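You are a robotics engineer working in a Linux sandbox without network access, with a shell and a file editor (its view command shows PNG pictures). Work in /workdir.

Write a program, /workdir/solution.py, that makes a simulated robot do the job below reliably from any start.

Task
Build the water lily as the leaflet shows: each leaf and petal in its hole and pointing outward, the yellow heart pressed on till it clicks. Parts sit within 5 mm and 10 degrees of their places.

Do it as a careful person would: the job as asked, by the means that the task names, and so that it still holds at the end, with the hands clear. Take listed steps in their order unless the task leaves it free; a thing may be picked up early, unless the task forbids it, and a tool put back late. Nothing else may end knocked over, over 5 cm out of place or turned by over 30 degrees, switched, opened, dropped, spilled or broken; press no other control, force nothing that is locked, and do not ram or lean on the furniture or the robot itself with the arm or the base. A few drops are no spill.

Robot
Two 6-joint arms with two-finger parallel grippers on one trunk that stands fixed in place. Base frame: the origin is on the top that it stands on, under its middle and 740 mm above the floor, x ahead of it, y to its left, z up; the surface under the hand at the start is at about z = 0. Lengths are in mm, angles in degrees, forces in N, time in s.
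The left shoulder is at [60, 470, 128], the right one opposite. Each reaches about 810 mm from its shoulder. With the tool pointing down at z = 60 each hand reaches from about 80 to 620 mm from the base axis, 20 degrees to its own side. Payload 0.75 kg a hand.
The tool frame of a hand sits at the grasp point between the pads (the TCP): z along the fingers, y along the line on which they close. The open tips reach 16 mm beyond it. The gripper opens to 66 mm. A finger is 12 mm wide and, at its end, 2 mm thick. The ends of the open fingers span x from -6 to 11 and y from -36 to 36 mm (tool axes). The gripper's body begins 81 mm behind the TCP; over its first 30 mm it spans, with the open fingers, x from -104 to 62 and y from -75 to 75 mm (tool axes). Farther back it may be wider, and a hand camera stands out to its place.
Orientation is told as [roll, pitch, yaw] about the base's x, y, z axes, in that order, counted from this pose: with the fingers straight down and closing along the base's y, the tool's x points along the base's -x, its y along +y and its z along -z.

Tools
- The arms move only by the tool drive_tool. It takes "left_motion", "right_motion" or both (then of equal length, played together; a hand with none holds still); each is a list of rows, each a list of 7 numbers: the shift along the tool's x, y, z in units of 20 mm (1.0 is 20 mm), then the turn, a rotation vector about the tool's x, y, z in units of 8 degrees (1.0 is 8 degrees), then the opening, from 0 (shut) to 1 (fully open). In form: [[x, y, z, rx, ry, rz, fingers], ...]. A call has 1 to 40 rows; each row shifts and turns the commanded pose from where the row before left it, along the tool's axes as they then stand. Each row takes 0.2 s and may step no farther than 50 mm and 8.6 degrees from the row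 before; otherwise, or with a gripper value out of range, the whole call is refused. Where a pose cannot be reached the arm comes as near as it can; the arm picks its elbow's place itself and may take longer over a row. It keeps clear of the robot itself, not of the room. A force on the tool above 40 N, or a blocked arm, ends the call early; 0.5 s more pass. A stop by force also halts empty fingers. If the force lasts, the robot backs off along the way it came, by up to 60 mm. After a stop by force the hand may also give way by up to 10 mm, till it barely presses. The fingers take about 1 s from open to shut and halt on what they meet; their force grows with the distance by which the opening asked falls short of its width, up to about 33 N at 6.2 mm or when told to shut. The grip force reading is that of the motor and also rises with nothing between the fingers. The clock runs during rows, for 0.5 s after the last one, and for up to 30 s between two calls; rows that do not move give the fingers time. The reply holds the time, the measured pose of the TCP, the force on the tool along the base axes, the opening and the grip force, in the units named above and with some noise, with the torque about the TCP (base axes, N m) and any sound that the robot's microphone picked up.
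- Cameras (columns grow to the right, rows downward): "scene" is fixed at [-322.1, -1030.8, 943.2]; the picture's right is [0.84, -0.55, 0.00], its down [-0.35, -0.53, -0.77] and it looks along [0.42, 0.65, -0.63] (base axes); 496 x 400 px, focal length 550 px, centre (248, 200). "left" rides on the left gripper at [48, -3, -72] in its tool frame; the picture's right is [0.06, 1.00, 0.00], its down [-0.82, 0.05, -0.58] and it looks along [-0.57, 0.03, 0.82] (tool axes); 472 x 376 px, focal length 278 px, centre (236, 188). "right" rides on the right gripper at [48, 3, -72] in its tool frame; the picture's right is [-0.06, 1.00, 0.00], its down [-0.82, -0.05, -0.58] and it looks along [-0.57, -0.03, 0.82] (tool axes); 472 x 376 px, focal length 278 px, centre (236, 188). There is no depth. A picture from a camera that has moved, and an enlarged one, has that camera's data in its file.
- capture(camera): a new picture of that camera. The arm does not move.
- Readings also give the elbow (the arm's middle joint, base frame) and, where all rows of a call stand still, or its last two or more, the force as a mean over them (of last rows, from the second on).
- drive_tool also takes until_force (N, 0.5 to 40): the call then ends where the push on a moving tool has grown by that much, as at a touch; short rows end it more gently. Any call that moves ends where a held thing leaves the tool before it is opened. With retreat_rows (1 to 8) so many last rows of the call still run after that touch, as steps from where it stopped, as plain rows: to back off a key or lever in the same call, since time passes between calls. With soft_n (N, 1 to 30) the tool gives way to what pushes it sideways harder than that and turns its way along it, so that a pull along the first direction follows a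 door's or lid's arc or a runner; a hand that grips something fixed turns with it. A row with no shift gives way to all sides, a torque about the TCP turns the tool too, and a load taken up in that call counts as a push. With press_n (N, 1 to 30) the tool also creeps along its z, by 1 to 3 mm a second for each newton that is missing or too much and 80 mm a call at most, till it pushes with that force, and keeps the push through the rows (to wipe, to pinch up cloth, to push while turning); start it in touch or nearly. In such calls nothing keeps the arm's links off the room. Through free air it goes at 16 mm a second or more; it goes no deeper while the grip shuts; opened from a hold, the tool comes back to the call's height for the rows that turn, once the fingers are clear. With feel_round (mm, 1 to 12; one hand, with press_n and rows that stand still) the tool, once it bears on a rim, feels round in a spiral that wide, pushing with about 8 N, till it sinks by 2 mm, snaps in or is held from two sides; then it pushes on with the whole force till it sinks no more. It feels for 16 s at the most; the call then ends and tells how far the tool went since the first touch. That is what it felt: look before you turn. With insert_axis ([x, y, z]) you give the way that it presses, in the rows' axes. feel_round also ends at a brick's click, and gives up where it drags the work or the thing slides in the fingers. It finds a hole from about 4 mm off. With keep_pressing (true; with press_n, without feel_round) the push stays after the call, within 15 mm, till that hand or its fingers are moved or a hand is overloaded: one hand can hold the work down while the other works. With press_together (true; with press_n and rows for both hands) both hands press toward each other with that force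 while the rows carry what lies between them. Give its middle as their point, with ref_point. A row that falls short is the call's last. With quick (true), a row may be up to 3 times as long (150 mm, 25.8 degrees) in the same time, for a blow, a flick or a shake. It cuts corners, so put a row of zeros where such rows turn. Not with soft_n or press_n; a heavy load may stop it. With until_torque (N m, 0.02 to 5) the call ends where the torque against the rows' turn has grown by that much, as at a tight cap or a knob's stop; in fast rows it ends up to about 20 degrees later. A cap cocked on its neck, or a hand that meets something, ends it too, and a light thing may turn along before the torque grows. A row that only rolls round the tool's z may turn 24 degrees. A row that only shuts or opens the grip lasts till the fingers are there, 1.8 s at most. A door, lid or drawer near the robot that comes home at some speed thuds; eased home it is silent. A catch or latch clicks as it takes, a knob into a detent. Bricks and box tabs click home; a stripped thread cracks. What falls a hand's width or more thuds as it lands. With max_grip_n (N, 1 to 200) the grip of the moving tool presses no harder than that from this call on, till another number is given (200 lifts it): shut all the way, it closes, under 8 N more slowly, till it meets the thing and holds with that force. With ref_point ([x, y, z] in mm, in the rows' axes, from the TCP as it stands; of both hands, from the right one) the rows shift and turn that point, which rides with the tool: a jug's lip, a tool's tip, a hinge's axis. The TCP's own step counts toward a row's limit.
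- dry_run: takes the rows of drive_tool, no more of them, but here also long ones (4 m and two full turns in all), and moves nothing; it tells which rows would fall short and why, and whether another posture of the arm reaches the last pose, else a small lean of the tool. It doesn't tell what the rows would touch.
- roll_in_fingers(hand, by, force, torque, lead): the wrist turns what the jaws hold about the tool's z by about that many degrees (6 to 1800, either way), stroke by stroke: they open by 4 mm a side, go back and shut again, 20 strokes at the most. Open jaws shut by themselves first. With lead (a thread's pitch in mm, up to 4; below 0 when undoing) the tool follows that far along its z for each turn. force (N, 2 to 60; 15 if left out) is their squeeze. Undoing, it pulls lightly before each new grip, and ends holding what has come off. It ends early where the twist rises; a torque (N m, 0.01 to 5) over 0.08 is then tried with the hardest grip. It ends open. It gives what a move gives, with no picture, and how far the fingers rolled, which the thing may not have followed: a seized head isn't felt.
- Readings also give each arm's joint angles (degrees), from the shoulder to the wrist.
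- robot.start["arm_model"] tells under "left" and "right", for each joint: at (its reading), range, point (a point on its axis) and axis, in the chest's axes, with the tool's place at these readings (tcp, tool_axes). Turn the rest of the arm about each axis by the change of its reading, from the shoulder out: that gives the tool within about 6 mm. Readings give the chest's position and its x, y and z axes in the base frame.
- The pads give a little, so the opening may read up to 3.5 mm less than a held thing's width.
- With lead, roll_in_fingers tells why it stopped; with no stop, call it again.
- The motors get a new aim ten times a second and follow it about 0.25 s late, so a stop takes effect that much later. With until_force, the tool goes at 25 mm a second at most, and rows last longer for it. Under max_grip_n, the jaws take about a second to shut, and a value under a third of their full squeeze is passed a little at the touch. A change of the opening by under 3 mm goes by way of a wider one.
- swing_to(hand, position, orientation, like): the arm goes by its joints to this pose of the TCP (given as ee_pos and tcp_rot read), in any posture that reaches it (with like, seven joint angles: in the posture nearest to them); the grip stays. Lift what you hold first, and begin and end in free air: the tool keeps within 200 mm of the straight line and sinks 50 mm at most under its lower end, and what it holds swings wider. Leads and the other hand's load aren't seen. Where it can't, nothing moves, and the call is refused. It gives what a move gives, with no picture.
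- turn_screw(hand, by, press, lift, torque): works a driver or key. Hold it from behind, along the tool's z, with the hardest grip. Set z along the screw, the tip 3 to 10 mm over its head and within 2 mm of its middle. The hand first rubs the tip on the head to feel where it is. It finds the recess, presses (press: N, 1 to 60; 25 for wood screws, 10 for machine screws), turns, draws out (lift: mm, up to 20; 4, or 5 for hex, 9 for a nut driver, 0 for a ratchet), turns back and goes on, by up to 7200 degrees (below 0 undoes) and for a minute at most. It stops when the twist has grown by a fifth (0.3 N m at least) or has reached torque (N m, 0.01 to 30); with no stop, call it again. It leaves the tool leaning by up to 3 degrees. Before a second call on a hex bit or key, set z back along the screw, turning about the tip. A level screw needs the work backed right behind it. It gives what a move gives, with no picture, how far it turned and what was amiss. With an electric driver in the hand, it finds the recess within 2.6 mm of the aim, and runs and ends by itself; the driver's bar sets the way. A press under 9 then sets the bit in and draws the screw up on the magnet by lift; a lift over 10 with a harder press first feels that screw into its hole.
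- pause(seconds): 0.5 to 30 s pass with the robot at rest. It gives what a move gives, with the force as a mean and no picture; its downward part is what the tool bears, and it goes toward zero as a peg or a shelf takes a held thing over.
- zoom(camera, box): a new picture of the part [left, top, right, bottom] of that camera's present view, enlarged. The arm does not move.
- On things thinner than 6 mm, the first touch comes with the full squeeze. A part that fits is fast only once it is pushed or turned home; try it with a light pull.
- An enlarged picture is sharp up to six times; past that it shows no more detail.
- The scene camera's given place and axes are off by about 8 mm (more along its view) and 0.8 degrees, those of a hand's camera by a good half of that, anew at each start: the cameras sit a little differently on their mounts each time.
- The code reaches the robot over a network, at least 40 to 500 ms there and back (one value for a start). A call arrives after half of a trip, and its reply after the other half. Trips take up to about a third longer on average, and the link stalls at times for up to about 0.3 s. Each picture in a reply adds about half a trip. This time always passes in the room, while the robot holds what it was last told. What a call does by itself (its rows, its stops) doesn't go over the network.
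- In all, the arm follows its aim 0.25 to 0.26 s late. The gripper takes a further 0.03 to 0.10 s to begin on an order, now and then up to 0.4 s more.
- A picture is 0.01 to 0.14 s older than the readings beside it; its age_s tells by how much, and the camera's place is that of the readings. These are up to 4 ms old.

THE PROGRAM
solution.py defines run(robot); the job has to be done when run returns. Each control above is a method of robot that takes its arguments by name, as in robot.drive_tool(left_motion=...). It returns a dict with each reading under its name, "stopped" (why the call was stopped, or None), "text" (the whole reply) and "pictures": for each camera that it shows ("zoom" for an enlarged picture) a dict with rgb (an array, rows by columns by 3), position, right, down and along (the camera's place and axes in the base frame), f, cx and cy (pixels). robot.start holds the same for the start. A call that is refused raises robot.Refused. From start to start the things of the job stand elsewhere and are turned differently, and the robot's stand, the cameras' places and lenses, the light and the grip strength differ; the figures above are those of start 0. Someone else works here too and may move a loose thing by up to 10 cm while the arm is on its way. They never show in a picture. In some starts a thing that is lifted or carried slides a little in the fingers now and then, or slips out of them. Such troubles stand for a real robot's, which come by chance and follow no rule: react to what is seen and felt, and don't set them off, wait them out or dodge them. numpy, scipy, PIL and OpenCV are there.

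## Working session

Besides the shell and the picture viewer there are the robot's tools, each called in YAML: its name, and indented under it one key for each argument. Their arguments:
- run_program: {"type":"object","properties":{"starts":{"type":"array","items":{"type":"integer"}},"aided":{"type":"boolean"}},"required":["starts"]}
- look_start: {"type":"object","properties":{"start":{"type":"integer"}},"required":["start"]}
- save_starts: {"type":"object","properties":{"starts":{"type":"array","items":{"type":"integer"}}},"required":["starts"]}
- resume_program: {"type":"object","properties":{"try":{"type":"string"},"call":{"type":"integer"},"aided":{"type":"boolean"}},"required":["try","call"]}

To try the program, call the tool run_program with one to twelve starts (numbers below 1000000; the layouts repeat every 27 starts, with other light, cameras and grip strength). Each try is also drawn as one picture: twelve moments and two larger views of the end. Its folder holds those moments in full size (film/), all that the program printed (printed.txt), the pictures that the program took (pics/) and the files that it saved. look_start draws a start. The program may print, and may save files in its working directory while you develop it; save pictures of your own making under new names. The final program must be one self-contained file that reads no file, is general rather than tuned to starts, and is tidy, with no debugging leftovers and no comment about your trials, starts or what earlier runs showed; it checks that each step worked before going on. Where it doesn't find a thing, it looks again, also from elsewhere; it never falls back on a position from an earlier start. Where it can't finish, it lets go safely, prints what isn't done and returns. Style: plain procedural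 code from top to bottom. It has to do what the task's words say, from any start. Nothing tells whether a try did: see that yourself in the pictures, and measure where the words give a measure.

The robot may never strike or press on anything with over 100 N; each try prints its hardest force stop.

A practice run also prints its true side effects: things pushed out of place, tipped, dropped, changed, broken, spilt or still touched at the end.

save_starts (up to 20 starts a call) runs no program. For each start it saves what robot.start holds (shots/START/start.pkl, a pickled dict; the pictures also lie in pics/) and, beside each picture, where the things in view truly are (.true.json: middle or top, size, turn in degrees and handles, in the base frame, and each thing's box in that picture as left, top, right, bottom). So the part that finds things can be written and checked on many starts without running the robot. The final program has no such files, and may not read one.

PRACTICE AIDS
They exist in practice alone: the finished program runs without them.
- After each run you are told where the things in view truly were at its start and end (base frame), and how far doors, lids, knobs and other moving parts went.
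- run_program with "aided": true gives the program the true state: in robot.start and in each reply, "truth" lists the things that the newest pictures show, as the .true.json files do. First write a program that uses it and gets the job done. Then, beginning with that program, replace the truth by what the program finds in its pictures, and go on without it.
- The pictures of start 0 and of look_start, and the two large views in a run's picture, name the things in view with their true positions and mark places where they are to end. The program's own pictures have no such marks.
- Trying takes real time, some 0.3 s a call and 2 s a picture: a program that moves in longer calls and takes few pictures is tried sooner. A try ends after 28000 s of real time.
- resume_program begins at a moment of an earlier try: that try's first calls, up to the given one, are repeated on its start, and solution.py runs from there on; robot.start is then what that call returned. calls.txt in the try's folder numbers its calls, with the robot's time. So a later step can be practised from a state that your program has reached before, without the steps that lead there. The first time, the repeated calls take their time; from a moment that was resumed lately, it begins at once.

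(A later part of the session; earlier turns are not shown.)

run_program:
  starts: [1,2,22,23]

```text
start 1: the program ran to its end; ended at 1735 s after 792 calls; force stops 0; side effects: none; picture: runs/010_start1/film.png
truly, at the start (base frame, mm): lily pad middle [357.0, 111.0, 23.0], turned -82.0 degrees; lily leaf middle [437.0, -47.0, 5.0], turned 133.0 degrees; lily leaf middle [457.0, -174.0, 8.0], turned 160.0 degrees; lily leaf middle [128.0, -224.0, 5.0], turned -79.0 degrees; large petal middle [273.0, 381.0, 18.0], turned 80.0 degrees; large petal middle [205.0, 195.0, 3.0], turned 92.0 degrees; large petal middle [442.0, 271.0, 7.0], turned 26.0 degrees; large petal middle [413.0, 412.0, 11.0], turned -142.0 degrees; large petal middle [349.0, 254.0, 8.0], turned -136.0 degrees; small petal middle [363.0, -88.0, 19.0], turned 164.0 degrees; small petal middle [204.0, -52.0, 4.0], turned 165.0 degrees; small petal middle [436.0, -332.0, 9.0], turned 158.0 degrees; small petal middle [315.0, -395.0, 4.0], turned 144.0 degrees; small petal middle [201.0, -129.0, 4.0], turned -178.0 degrees; lily heart middle [143.0, 303.0, 18.0], turned 132.0 degrees; leaf board middle [345.0, -195.0, 12.0], turned -90.0 degrees
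truly, at the end (base frame, mm): lily pad middle [359.0, 109.0, 23.0], turned -82.0 degrees; lily leaf middle [441.0, 65.0, 20.0], turned -118.0 degrees; lily leaf middle [267.0, 97.0, 20.0], turned 98.0 degrees; lily leaf middle [427.0, 173.0, 20.0], turned -46.0 degrees; large petal middle [305.0, 57.0, 28.0], turned 134.0 degrees; large petal middle [373.0, 183.0, 28.0], turned -10.0 degrees; large petal middle [392.0, 41.0, 28.0], turned -154.0 degrees; large petal middle [434.0, 119.0, 28.0], turned -82.0 degrees; large petal middle [293.0, 145.0, 28.0], turned 62.0 degrees; small petal middle [389.0, 137.0, 48.0], turned -46.0 degrees; small petal middle [352.0, 69.0, 48.0], turned 170.0 degrees; small petal middle [341.0, 146.0, 48.0], turned 26.0 degrees; small petal middle [319.0, 103.0, 48.0], turned 98.0 degrees; small petal middle [396.0, 89.0, 48.0], turned -118.0 degrees; lily heart middle [359.0, 109.0, 51.0], turned 129.0 degrees; petal board middle [341.0, 374.0, 12.0], turned -89.0 degrees
Setback: the right arm stopped short: stopped in row 7 (right hand): the held thing left the tool; the commanded pose is now the measured one.
Not done: []

start 2: the program ran to its end; ended at 1283 s after 574 calls; force stops 0; side effects: none; picture: runs/010_start2/film.png
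truly, at the start (base frame, mm): lily pad middle [193.0, 40.0, 23.0], turned -178.0 degrees; lily leaf middle [255.0, -85.0, 10.0], turned -20.0 degrees; lily leaf middle [80.0, -103.0, 5.0], turned 32.0 degrees; lily leaf middle [409.0, 61.0, 5.0], turned 144.0 degrees; large petal middle [266.0, 440.0, 11.0], turned 96.0 degrees; large petal middle [313.0, 220.0, 3.0], turned 102.0 degrees; large petal middle [400.0, 321.0, 14.0], turned -41.0 degrees; large petal middle [404.0, 412.0, 8.0], turned -84.0 degrees; large petal middle [166.0, 172.0, 3.0], turned -98.0 degrees; small petal middle [450.0, -88.0, 4.0], turned -67.0 degrees; small petal middle [298.0, -322.0, 9.0], turned -157.0 degrees; small petal middle [446.0, -290.0, 4.0], turned -115.0 degrees; small petal middle [176.0, -198.0, 8.0], turned -13.0 degrees; small petal middle [334.0, -297.0, 20.0], turned 96.0 degrees; lily heart middle [350.0, 144.0, 18.0], turned -18.0 degrees; leaf board middle [295.0, -195.0, 12.0], turned -90.0 degrees
truly, at the end (base frame, mm): lily pad middle [194.0, 39.0, 23.0], turned -179.0 degrees; large petal middle [266.0, 18.0, 28.0], turned -107.0 degrees; large petal middle [149.0, 99.0, 28.0], turned 37.0 degrees; large petal middle [441.0, 252.0, 14.0], turned 18.0 degrees; large petal middle [124.0, 14.0, 28.0], turned 109.0 degrees; small petal middle [450.0, -88.0, 4.0], turned -67.0 degrees; small petal middle [298.0, -322.0, 9.0], turned -157.0 degrees; small petal middle [446.0, -290.0, 4.0], turned -115.0 degrees; small petal middle [176.0, -198.0, 8.0], turned -13.0 degrees; small petal middle [334.0, -297.0, 20.0], turned 96.0 degrees; lily heart middle [350.0, 144.0, 18.0], turned -18.0 degrees; petal board middle [295.0, 375.0, 12.0], turned -90.0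 degrees; leaf board middle [295.0, -195.0, 12.0], turned -90.0 degrees; cd spindle middle [575.0, -530.0, 43.0], turned 90.0 degrees
Setback: the right arm stopped short: out of reach.
Setback: the right arm stopped short: out of reach.
Setback: a large petal is no longer where it was.
Setback: a large petal is no longer where it was.
Setback: a large petal is no longer where it was.
Setback: a large petal is no longer where it was.
Setback: the left arm stopped short: out of reach.
Not done: ['large petal', 'small petal', 'small petal', 'small petal', 'small petal', 'small petal', 'heart']

start 22: the program ran to its end; ended at 1004 s after 440 calls; force stops 0; side effects: none; picture: runs/010_start22/film.png
truly, at the start (base frame, mm): lily pad middle [383.0, 116.0, 23.0], turned -176.0 degrees; lily leaf middle [192.0, -322.0, 5.0], turned -23.0 degrees; lily leaf middle [248.0, 92.0, 5.0], turned 0.0 degrees; lily leaf middle [184.0, -77.0, 5.0], turned -25.0 degrees; large petal middle [145.0, 158.0, 3.0], turned 96.0 degrees; large petal middle [90.0, 323.0, 3.0], turned 73.0 degrees; large petal middle [183.0, -4.0, 3.0], turned -101.0 degrees; large petal middle [381.0, 393.0, 18.0], turned 43.0 degrees; large petal middle [241.0, 510.0, 3.0], turned 92.0 degrees; small petal middle [491.0, -104.0, 4.0], turned -163.0 degrees; small petal middle [470.0, -232.0, 6.0], turned 178.0 degrees; small petal middle [326.0, -151.0, 12.0], turned -26.0 degrees; small petal middle [281.0, -70.0, 8.0], turned 101.0 degrees; lily heart middle [414.0, 509.0, 18.0], turned -14.0 degrees; leaf board middle [345.0, -195.0, 12.0], turned -90.0 degrees; lily leaflet middle [623.0, 100.0, 133.0], turned -89.0 degrees
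truly, at the end (base frame, mm): lily pad middle [380.0, 121.0, 23.0], turned -176.0 degrees; lily leaf middle [440.0, 50.0, 20.0], turned -140.0 degrees; lily leaf middle [373.0, 214.0, 20.0], turned 4.0 degrees; lily leaf middle [331.0, 42.0, 20.0], turned 148.0 degrees; large petal middle [453.0, 103.0, 28.0], turned -104.0 degrees; large petal middle [420.0, 185.0, 28.0], turned -32.0 degrees; large petal middle [385.0, 46.0, 28.0], turned -176.0 degrees; large petal middle [310.0, 93.0, 28.0], turned 112.0 degrees; large petal middle [241.0, 510.0, 3.0], turned 92.0 degrees; small petal middle [491.0, -104.0, 4.0], turned -163.0 degrees; small petal middle [470.0, -232.0, 6.0], turned 178.0 degrees; small petal middle [441.0, -321.0, 9.0], turned -161.0 degrees; small petal middle [326.0, -151.0, 12.0], turned -26.0 degrees; small petal middle [281.0, -70.0, 8.0], turned 101.0 degrees; lily heart middle [414.0, 509.0, 18.0], turned -14.0 degrees; petal board middle [345.0, 375.0, 12.0], turned -90.0 degrees
Setback: a large petal is no longer where it was.
Setback: a large petal is no longer where it was.
Setback: a large petal is no longer where it was.
Setback: a large petal is no longer where it was.
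Setback: a large petal is no longer where it was.
Not done: ['large petal', 'small petal', 'small petal', 'small petal', 'small petal', 'small petal', 'heart']

start 23: the program ran to its end; ended at 1360 s after 727 calls; force stops 0; side effects: none; picture: runs/010_start23/film.png
truly, at the start (base frame, mm): lily pad middle [191.0, 113.0, 23.0], turned 167.0 degrees; lily leaf middle [409.0, -27.0, 5.0], turned 93.0 degrees; lily leaf middle [168.0, -109.0, 5.0], turned -70.0 degrees; lily leaf middle [371.0, 94.0, 5.0], turned 91.0 degrees; large petal middle [238.0, 520.0, 8.0], turned 12.0 degrees; large petal middle [439.0, 192.0, 3.0], turned -20.0 degrees; large petal middle [494.0, 329.0, 3.0], turned -91.0 degrees; large petal middle [399.0, 443.0, 11.0], turned -126.0 degrees; large petal middle [356.0, 364.0, 11.0], turned 91.0 degrees; small petal middle [272.0, -48.0, 4.0], turned -59.0 degrees; small petal middle [189.0, -300.0, 4.0], turned -158.0 degrees; small petal middle [329.0, -174.0, 12.0], turned 40.0 degrees; small petal middle [389.0, -346.0, 4.0], turned 125.0 degrees; small petal middle [392.0, -79.0, 9.0], turned -2.0 degrees; lily heart middle [80.0, 316.0, 18.0], turned 160.0 degrees; leaf board middle [345.0, -195.0, 12.0], turned -90.0 degrees
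truly, at the end (base frame, mm): lily pad middle [190.0, 112.0, 23.0], turned 168.0 degrees; lily leaf middle [121.0, 50.0, 20.0], turned 132.0 degrees; lily leaf middle [228.0, 27.0, 20.0], turned -156.0 degrees; lily leaf middle [211.0, 203.0, 20.0], turned -12.0 degrees; large petal middle [255.0, 74.0, 28.0], turned -120.0 degrees; large petal middle [174.0, 38.0, 28.0], turned 168.0 degrees; large petal middle [247.0, 162.0, 28.0], turned -48.0 degrees; large petal middle [116.0, 104.0, 28.0], turned 96.0 degrees; large petal middle [160.0, 181.0, 28.0], turned 24.0 degrees; small petal middle [199.0, 152.0, 48.0], turned -12.0 degrees; small petal middle [207.0, 74.0, 47.0], turned -156.0 degrees; small petal middle [160.0, 84.0, 48.0], turned 132.0 degrees; small petal middle [231.0, 116.0, 48.0], turned -84.0 degrees; small petal middle [155.0, 132.0, 48.0], turned 60.0 degrees; lily heart middle [190.0, 112.0, 51.0], turned 40.0 degrees; petal board middle [345.0, 375.0, 12.0], turned -90.0 degrees
Setback: the right arm stopped short: out of reach.
Setback: the right arm stopped short: out of reach.
Setback: the right arm stopped short: out of reach.
Setback: the fingers missed a small petal.
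Not done: []
```

```bash
cd /workdir; sed -n '1,125p' runs/010_start23/trace.txt | cut -c1-110; tail -22 runs/010_start23/trace.txt | cut -c1-200
```

```text
0 c34 t89 survey 15
1 c36 t94 sight pad 0.91/289 [203. 106. -0.] tilt 3
2 c38 t98 sight petal board 0.93/153 [340. 366. 1.] tilt 0
3 c41 t110 sight leaf board 0.93/227 [ 350. -201. -7.] tilt 2
4 c44 t121 sight leaf board 0.84/188 [ 342. -190. -0.] tilt 1
5 c46 t125 sight pad 0.89/275 [184. 116. -1.] tilt 0
6 c49 t136 sight pad 0.92/264 [187. 114. 0.] tilt 0
7 c51 t140 sight leaf board 0.92/204 [ 342. -194. 0.] tilt 0
8 c53 t144 sight leaf board 0.91/199 [ 342. -193. 0.] tilt 0
9 c55 t148 sight pad 0.90/269 [187. 114. 0.] tilt 0
10 c58 t160 sight petal board 0.88/138 [338. 371. 1.] tilt 1
11 c60 t167 sight pad 0.92/270 [190. 113. 0.] tilt 0
12 c62 t171 sight pad 0.94/266 [189. 113. -0.] tilt 0
13 c64 t175 sight petal board 0.91/134 [343. 376. 0.] tilt 0
14 c66 t183 sight petal board 0.91/138 [343. 376. 0.] tilt 0
15 c68 t187 sight pad 0.93/265 [190. 113. -0.] tilt 0
16 c70 t191 inspect large petal colour 1.00 0.97/75 [429. 169. 13.] tilt 39
17 c72 t195 inspect large petal colour 1.00 0.88/150 [429. 170. 13.] tilt 39
18 c74 t200 inspect large petal colour 1.00 0.95/74 [376. 458. 21.] tilt 39
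19 c76 t204 inspect large petal colour 1.00 0.89/156 [376. 458. 20.] tilt 39
20 c78 t208 inspect large petal colour 1.00 0.96/75 [240. 498. 20.] tilt 46
21 c80 t212 inspect large petal colour 1.00 0.96/144 [240. 498. 20.] tilt 46
22 c82 t218 inspect large petal colour 1.00 0.95/74 [378. 365. 21.] tilt 40
23 c84 t223 inspect large petal colour 1.00 0.94/153 [378. 365. 21.] tilt 39
24 c86 t228 inspect large petal colour 1.00 0.96/75 [467. 331. 13.] tilt 40
25 c88 t231 inspect large petal colour 1.00 0.89/155 [467. 331. 12.] tilt 39
26 c90 t238 inspect leaf colour 1.00 0.94/60 [ 143. -118. 12.] tilt 19
27 c92 t242 inspect leaf colour 1.00 0.82/128 [ 143. -118. 13.] tilt 19
28 c94 t246 inspect leaf colour 1.00 0.90/62 [433. -25. 15.] tilt 20
29 c96 t251 inspect leaf colour 1.00 0.80/138 [433. -25. 13.] tilt 20
30 c98 t256 inspect leaf colour 1.00 0.88/64 [395. 96. 14.] tilt 20
31 c100 t260 inspect leaf colour 1.00 0.87/137 [395. 96. 13.] tilt 20
32 c102 t265 inspect heart colour 1.00 0.98/49 [ 79. 315. -1.] tilt 3
33 c104 t269 inspect heart colour 0.93 0.88/106 [ 79. 316. -0.] tilt 1
34 c107 t280 inspect small petal colour 0.22 0.92/65 [253. -58. 11.] tilt 60
35 c109 t284 inspect small petal colour 0.20 0.83/139 [253. -58. 10.] tilt 60
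36 c111 t288 inspect small petal colour 0.00 0.89/66 [ 340. -189. 19.] tilt 59
37 c113 t291 inspect small petal colour 0.50 0.85/138 [ 340. -189. 18.] tilt 60
38 c115 t296 inspect small petal colour 0.00 0.85/65 [ 180. -282. 9.] tilt 59
39 c117 t300 inspect small petal colour 0.46 0.83/142 [ 180. -282. 11.] tilt 60
40 c119 t305 inspect small petal colour 0.93 0.91/67 [ 404. -335. 9.] tilt 58
41 c121 t309 inspect small petal colour 0.56 0.87/142 [ 404. -335. 10.] tilt 59
42 c123 t313 inspect small petal colour 0.11 0.94/64 [390. -97. 20.] tilt 69
43 c125 t317 inspect small petal colour 0.24 0.86/137 [390. -98. 18.] tilt 68
44 c125 t317 PICK leaf right [ 143. -118. 13.] cost 0.4 lean 4 camera side -1.0
45 c127 t322 check part 0.93/65 [ 0. -0. -0.6 0.1 0.7 -0. ]
46 c129 t325 check part 0.93/65 [-0. -0.1 0.3 0. 0. 0. ]
47 c132 t330 grasp miss [ 0. -0.4 0.1 -0.1 -0.6 0.1]
48 c137 t337 check hold 0.86/29 [ 0. -0.5 1.3 -0.6 0. -0.2]
49 c137 t337 deliver seat 2 cost 0.7
50 c139 t342 check pad 0.92/93 [-0.1 -0.2 0.2 -0. 0. -0. ]
51 c142 t346 check hold 0.88/29 [-0.1 -0.3 0.7 -0.1 0.1 0.1]
52 c143 t346 check pad 0.91/72 [-0.2 -0.1 -0.1 -0. -0.1 -0. ]
53 c151 t356 peg at [-0.1 0.3 14. ] [-0.1 0. -0.3]
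54 c152 t358 peg at [-0.5 -1.2 10.2] [ 0.2 -0.2 -0.1]
55 c153 t360 peg ends [-0. -0.6 2. ]
56 c154 t360 check hold 0.71/29 [ 0. 0.3 -0.4 -0. 0. -0.1]
57 c159 t369 pad after 0.89/242 [-1.1 -0.6 0. -0.1 0.2 -0.4]
58 c159 t369 seated 2 0.89/59 [-0. 0.4 -0.1 -2.1 0.4 0.3]
59 c159 t369 PICK leaf left [395. 96. 13.] cost 0.4 lean 4 camera side 1.0
60 c162 t379 check part 0.84/30 [ 0. 0.2 -0. -0.3 -0.3 -0.1]
61 c164 t381 check part 0.81/50 [-0.1 0.1 0.6 0.1 -0.1 -0. ]
62 c173 t394 grasp miss [ 0.1 -0.7 0.3 -0.1 -0.1 0.3]
63 c178 t400 check hold 0.82/41 [ 0. 0.4 -1.3 3.3 -0. 0.2]
64 c178 t400 deliver seat 0 cost 0.0
65 c180 t406 check pad 0.94/67 [-0.6 -0.5 0. -0. 0.1 -0.2]
66 c183 t410 check hold 0.76/43 [-0. -0. 2.7 -6.1 -0. -0.1]
67 c184 t410 check pad 0.90/52 [-1.1 -0. 0.3 -0. 0. -0.1]
68 c185 t412 peg at [ 0.2 0.1 15.4] [-0.1 -0.3 -0.1]
69 c186 t414 peg at [ 0.1 -0. 8.9] [-0. 0.2 0.3]
70 c187 t416 peg ends [ 0.5 -0.3 1.3]
71 c188 t416 check hold 0.80/41 [-0. 0.1 1.6 -3.1 -0.1 -0. ]
72 c193 t425 pad after 0.92/251 [-0.9 -0.5 -0.1 -0. -0.1 -0.2]
73 c193 t425 seated 0 0.93/60 [ 0. 0.4 -0.6 -1. 0. -0.1]
74 c193 t425 PICK leaf right [433. -25. 13.] cost 0.4 lean 4 camera side -1.0
75 c196 t439 check part 0.92/66 [-0.9 -0.3 0.6 -0.2 0.9 -0.1]
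76 c198 t442 check part 0.91/65 [-0.1 -0.2 0.2 -0. 0.1 0. ]
77 c204 t450 grasp miss [-0.4 -0.1 0.2 0.1 -0.1 -0.3]
78 c209 t457 check hold 0.91/28 [-0.2 0.8 -0.9 0.7 0. 0.1]
79 c209 t457 deliver seat 1 cost 0.0
80 c211 t462 check pad 0.85/96 [-0.9 -0.6 -0.2 -0.1 -0. 0. ]
81 c214 t469 check hold 0.86/29 [ 0.2 -0.6 0.2 -2.4 -0. -0.1]
82 c215 t469 check pad 0.88/66 [-0.8 -0.4 0.2 -0.2 -0. -0. ]
83 c223 t479 peg at [-0. -0.5 14.5] [ 0.1 -0.1 -0. ]
84 c224 t481 peg at [ 0.2 -2. 9. ] [ 0.1 0.3 -0.2]
85 c225 t483 peg ends [-0.6 -2.1 2.5]
86 c226 t483 check hold 0.72/29 [ 0.2 0. 0.1 -0.1 0. 0.1]
87 c231 t492 pad after 0.90/237 [-2.3 -0. 0.1 0.1 0.2 0. ]
88 c231 t492 seated 1 0.87/59 [ 0.1 0.4 -0.3 -2.2 0.4 0.2]
89 c231 t492 PICK large petal left [376. 458. 20.] cost 1.3 lean 12 camera side -1.0
90 c234 t504 check part 0.94/75 [-0.5 -0.3 -0.2 -0.1 -0.1 0.2]
91 c236 t507 check part 0.95/69 [ 0. -0.2 -0.2 0. -0. -0. ]
92 c240 t513 grasp miss [ 0.1 -0.6 -0.2 -0.2 0.1 0.3]
93 c245 t520 check hold 0.85/28 [-0.2 -0.2 0.5 0.5 -0. 1. ]
94 c245 t520 deliver seat 4 cost 0.9
95 c247 t526 check pad 0.93/96 [-2.5 -0.1 -0.2 -0.1 -0. -0. ]
96 c250 t530 check hold 0.86/28 [ 0. -0.2 0.2 -0.2 0.3 0.3]
97 c251 t530 check pad 0.92/87 [-2.3 -0.1 0.1 -0.3 0.1 0.1]
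98 c259 t541 peg at [-0.8 1.5 15. ] [ 0.3 -0.4 0.2]
99 c260 t543 peg at [ 0.4 0.6 10.1] [-0.1 -0.2 -0. ]
100 c261 t545 peg ends [ 0.5 -0.1 0.7]
101 c262 t545 check hold 0.44/20 [-0.5 2.4 -0.3 11. -0.2 0.1]
102 c267 t554 pad after 0.91/214 [-2.6 0. 0.2 0.1 0.1 0. ]
103 c267 t554 seated 4 0.87/64 [-0. 0.1 0.8 -1.4 -0.1 -0.1]
104 c267 t554 PICK large petal left [429. 170. 13.] cost 1.3 lean 12 camera side -1.0
105 c270 t566 check part 0.95/74 [ 0.4 0.8 0.1 0.1 -0.4 -0.1]
106 c272 t569 check part 0.89/70 [ 0.1 0.1 -0.2 0. -0. -0. ]
107 c277 t576 grasp miss [-0.1 -0.6 0.2 0.1 0. -0.4]
108 c282 t583 check hold 0.89/28 [ 0.1 -0.4 0.2 -0.3 -0.2 0.1]
109 c282 t583 deliver seat 5 cost 0.5
110 c284 t591 check pad 0.87/51 [ 0.5 -0.1 -0.2 -0. -0.1 0. ]
111 c287 t595 check hold 0.67/28 [-0. -0.2 0.4 -0.5 -0. -0.2]
112 c288 t595 check pad 0.87/81 [ 0.9 -0.1 0.1 -0. -0.1 0. ]
113 c296 t606 peg at [ 0.9 0.4 15.4] [-0.3 0.2 0. ]
114 c297 t607 peg at [ 0.3 -0.8 12.1] [ 0.3 -0. -0. ]
115 c298 t610 peg ends [-0.4 -2.1 2.2]
116 c299 t610 check hold 0.52/28 [ -0.2 -0.6 -0.6 -11.8 -0.1 0.2]
117 c304 t619 pad after 0.88/200 [ 0.2 0.1 0.3 -0.1 0.2 0.4]
118 c304 t619 seated 5 0.88/52 [ 0. 0.2 0.6 -1.6 0.1 0.1]
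119 c304 t619 PICK large petal left [240. 498. 20.] cost 1.8 lean 12 camera side -1.0
120 c307 t631 check part 0.96/70 [ 0.3 -0. 0.3 0. -0.3 0.1]
121 c309 t633 check part 0.96/67 [ 0.3 -0.1 -0.4 -0. 0.1 0. ]
122 c314 t640 grasp miss [-0.1 -0.1 -0.2 -0.3 0.1 0.1]
123 c319 t647 check hold 0.93/26 [-0. 0.3 0.3 -0.1 -0. 0.1]
124 c319 t647 deliver seat 6 cost 0.8
268 c684 t1281 peg at [ 0.4 0.7 12.5] [ 0.2 0.1 -0.1]
269 c685 t1284 peg ends [-0.1 0.2 1. ]
270 c686 t1284 check hold 0.63/26 [-0. -0.2 0.2 -0.4 -0.1 0.1]
271 c691 t1294 pad after 0.76/106 [ 1.3 0.7 0.5 -0.1 -0.2 0.2]
272 c691 t1294 seated 11 0.89/51 [ 0. -0. 1.1 -1.6 0. 0.3]
273 c691 t1294 PICK heart left [ 79. 316. -0.] cost 0.1 lean 0 camera side -0.3
274 c693 t1299 check part 0.91/50 [-0. -1. -0.2 0.2 0.4 0. ]
275 c695 t1302 check part 0.87/52 [-0.5 0.5 -0.1 0.4 0.5 0. ]
276 c699 t1308 grasp miss [-0.5 -0.3 -0.7 0.1 0. 0.1]
277 c704 t1315 check hold 0.91/41 [ 0.3 0. 0.2 -0.3 -0.7 0. ]
278 c704 t1315 deliver seat 13 cost 0.0
279 c706 t1322 check pad 0.75/78 [ 0.5 0.3 0.3 -0.1 -0.1 0.1]
280 c709 t1327 check hold 0.90/42 [ 0.1 -0.1 0.1 -0.1 0. 0. ]
281 c710 t1327 check pad 0.68/67 [ 1.7 0.8 0.2 -0.1 -0.2 0.2]
282 c717 t1336 peg at [ 0.2 -0. 13.9] [ 0.3 -0.1 -0.1]
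283 c718 t1338 peg at [ 0.1 -0.6 8.4] [-0. -0.2 -0. ]
284 c719 t1340 peg ends [ 0.3 -0.7 -0.3]
285 c720 t1340 check hold 0.95/42 [ 0. -0.1 0.2 -0. 0.2 0. ]
286 c725 t1348 pad after 0.78/124 [ 1.3 0.2 0.7 -0.1 -0.2 0.3]
287 c725 t1348 seated 13 0.99/50 [ 0. 0. 0.5 -0.1 -0. -0. ]
## Not done: []
real 1324 cpu 105 sim 1360 calls 727
```

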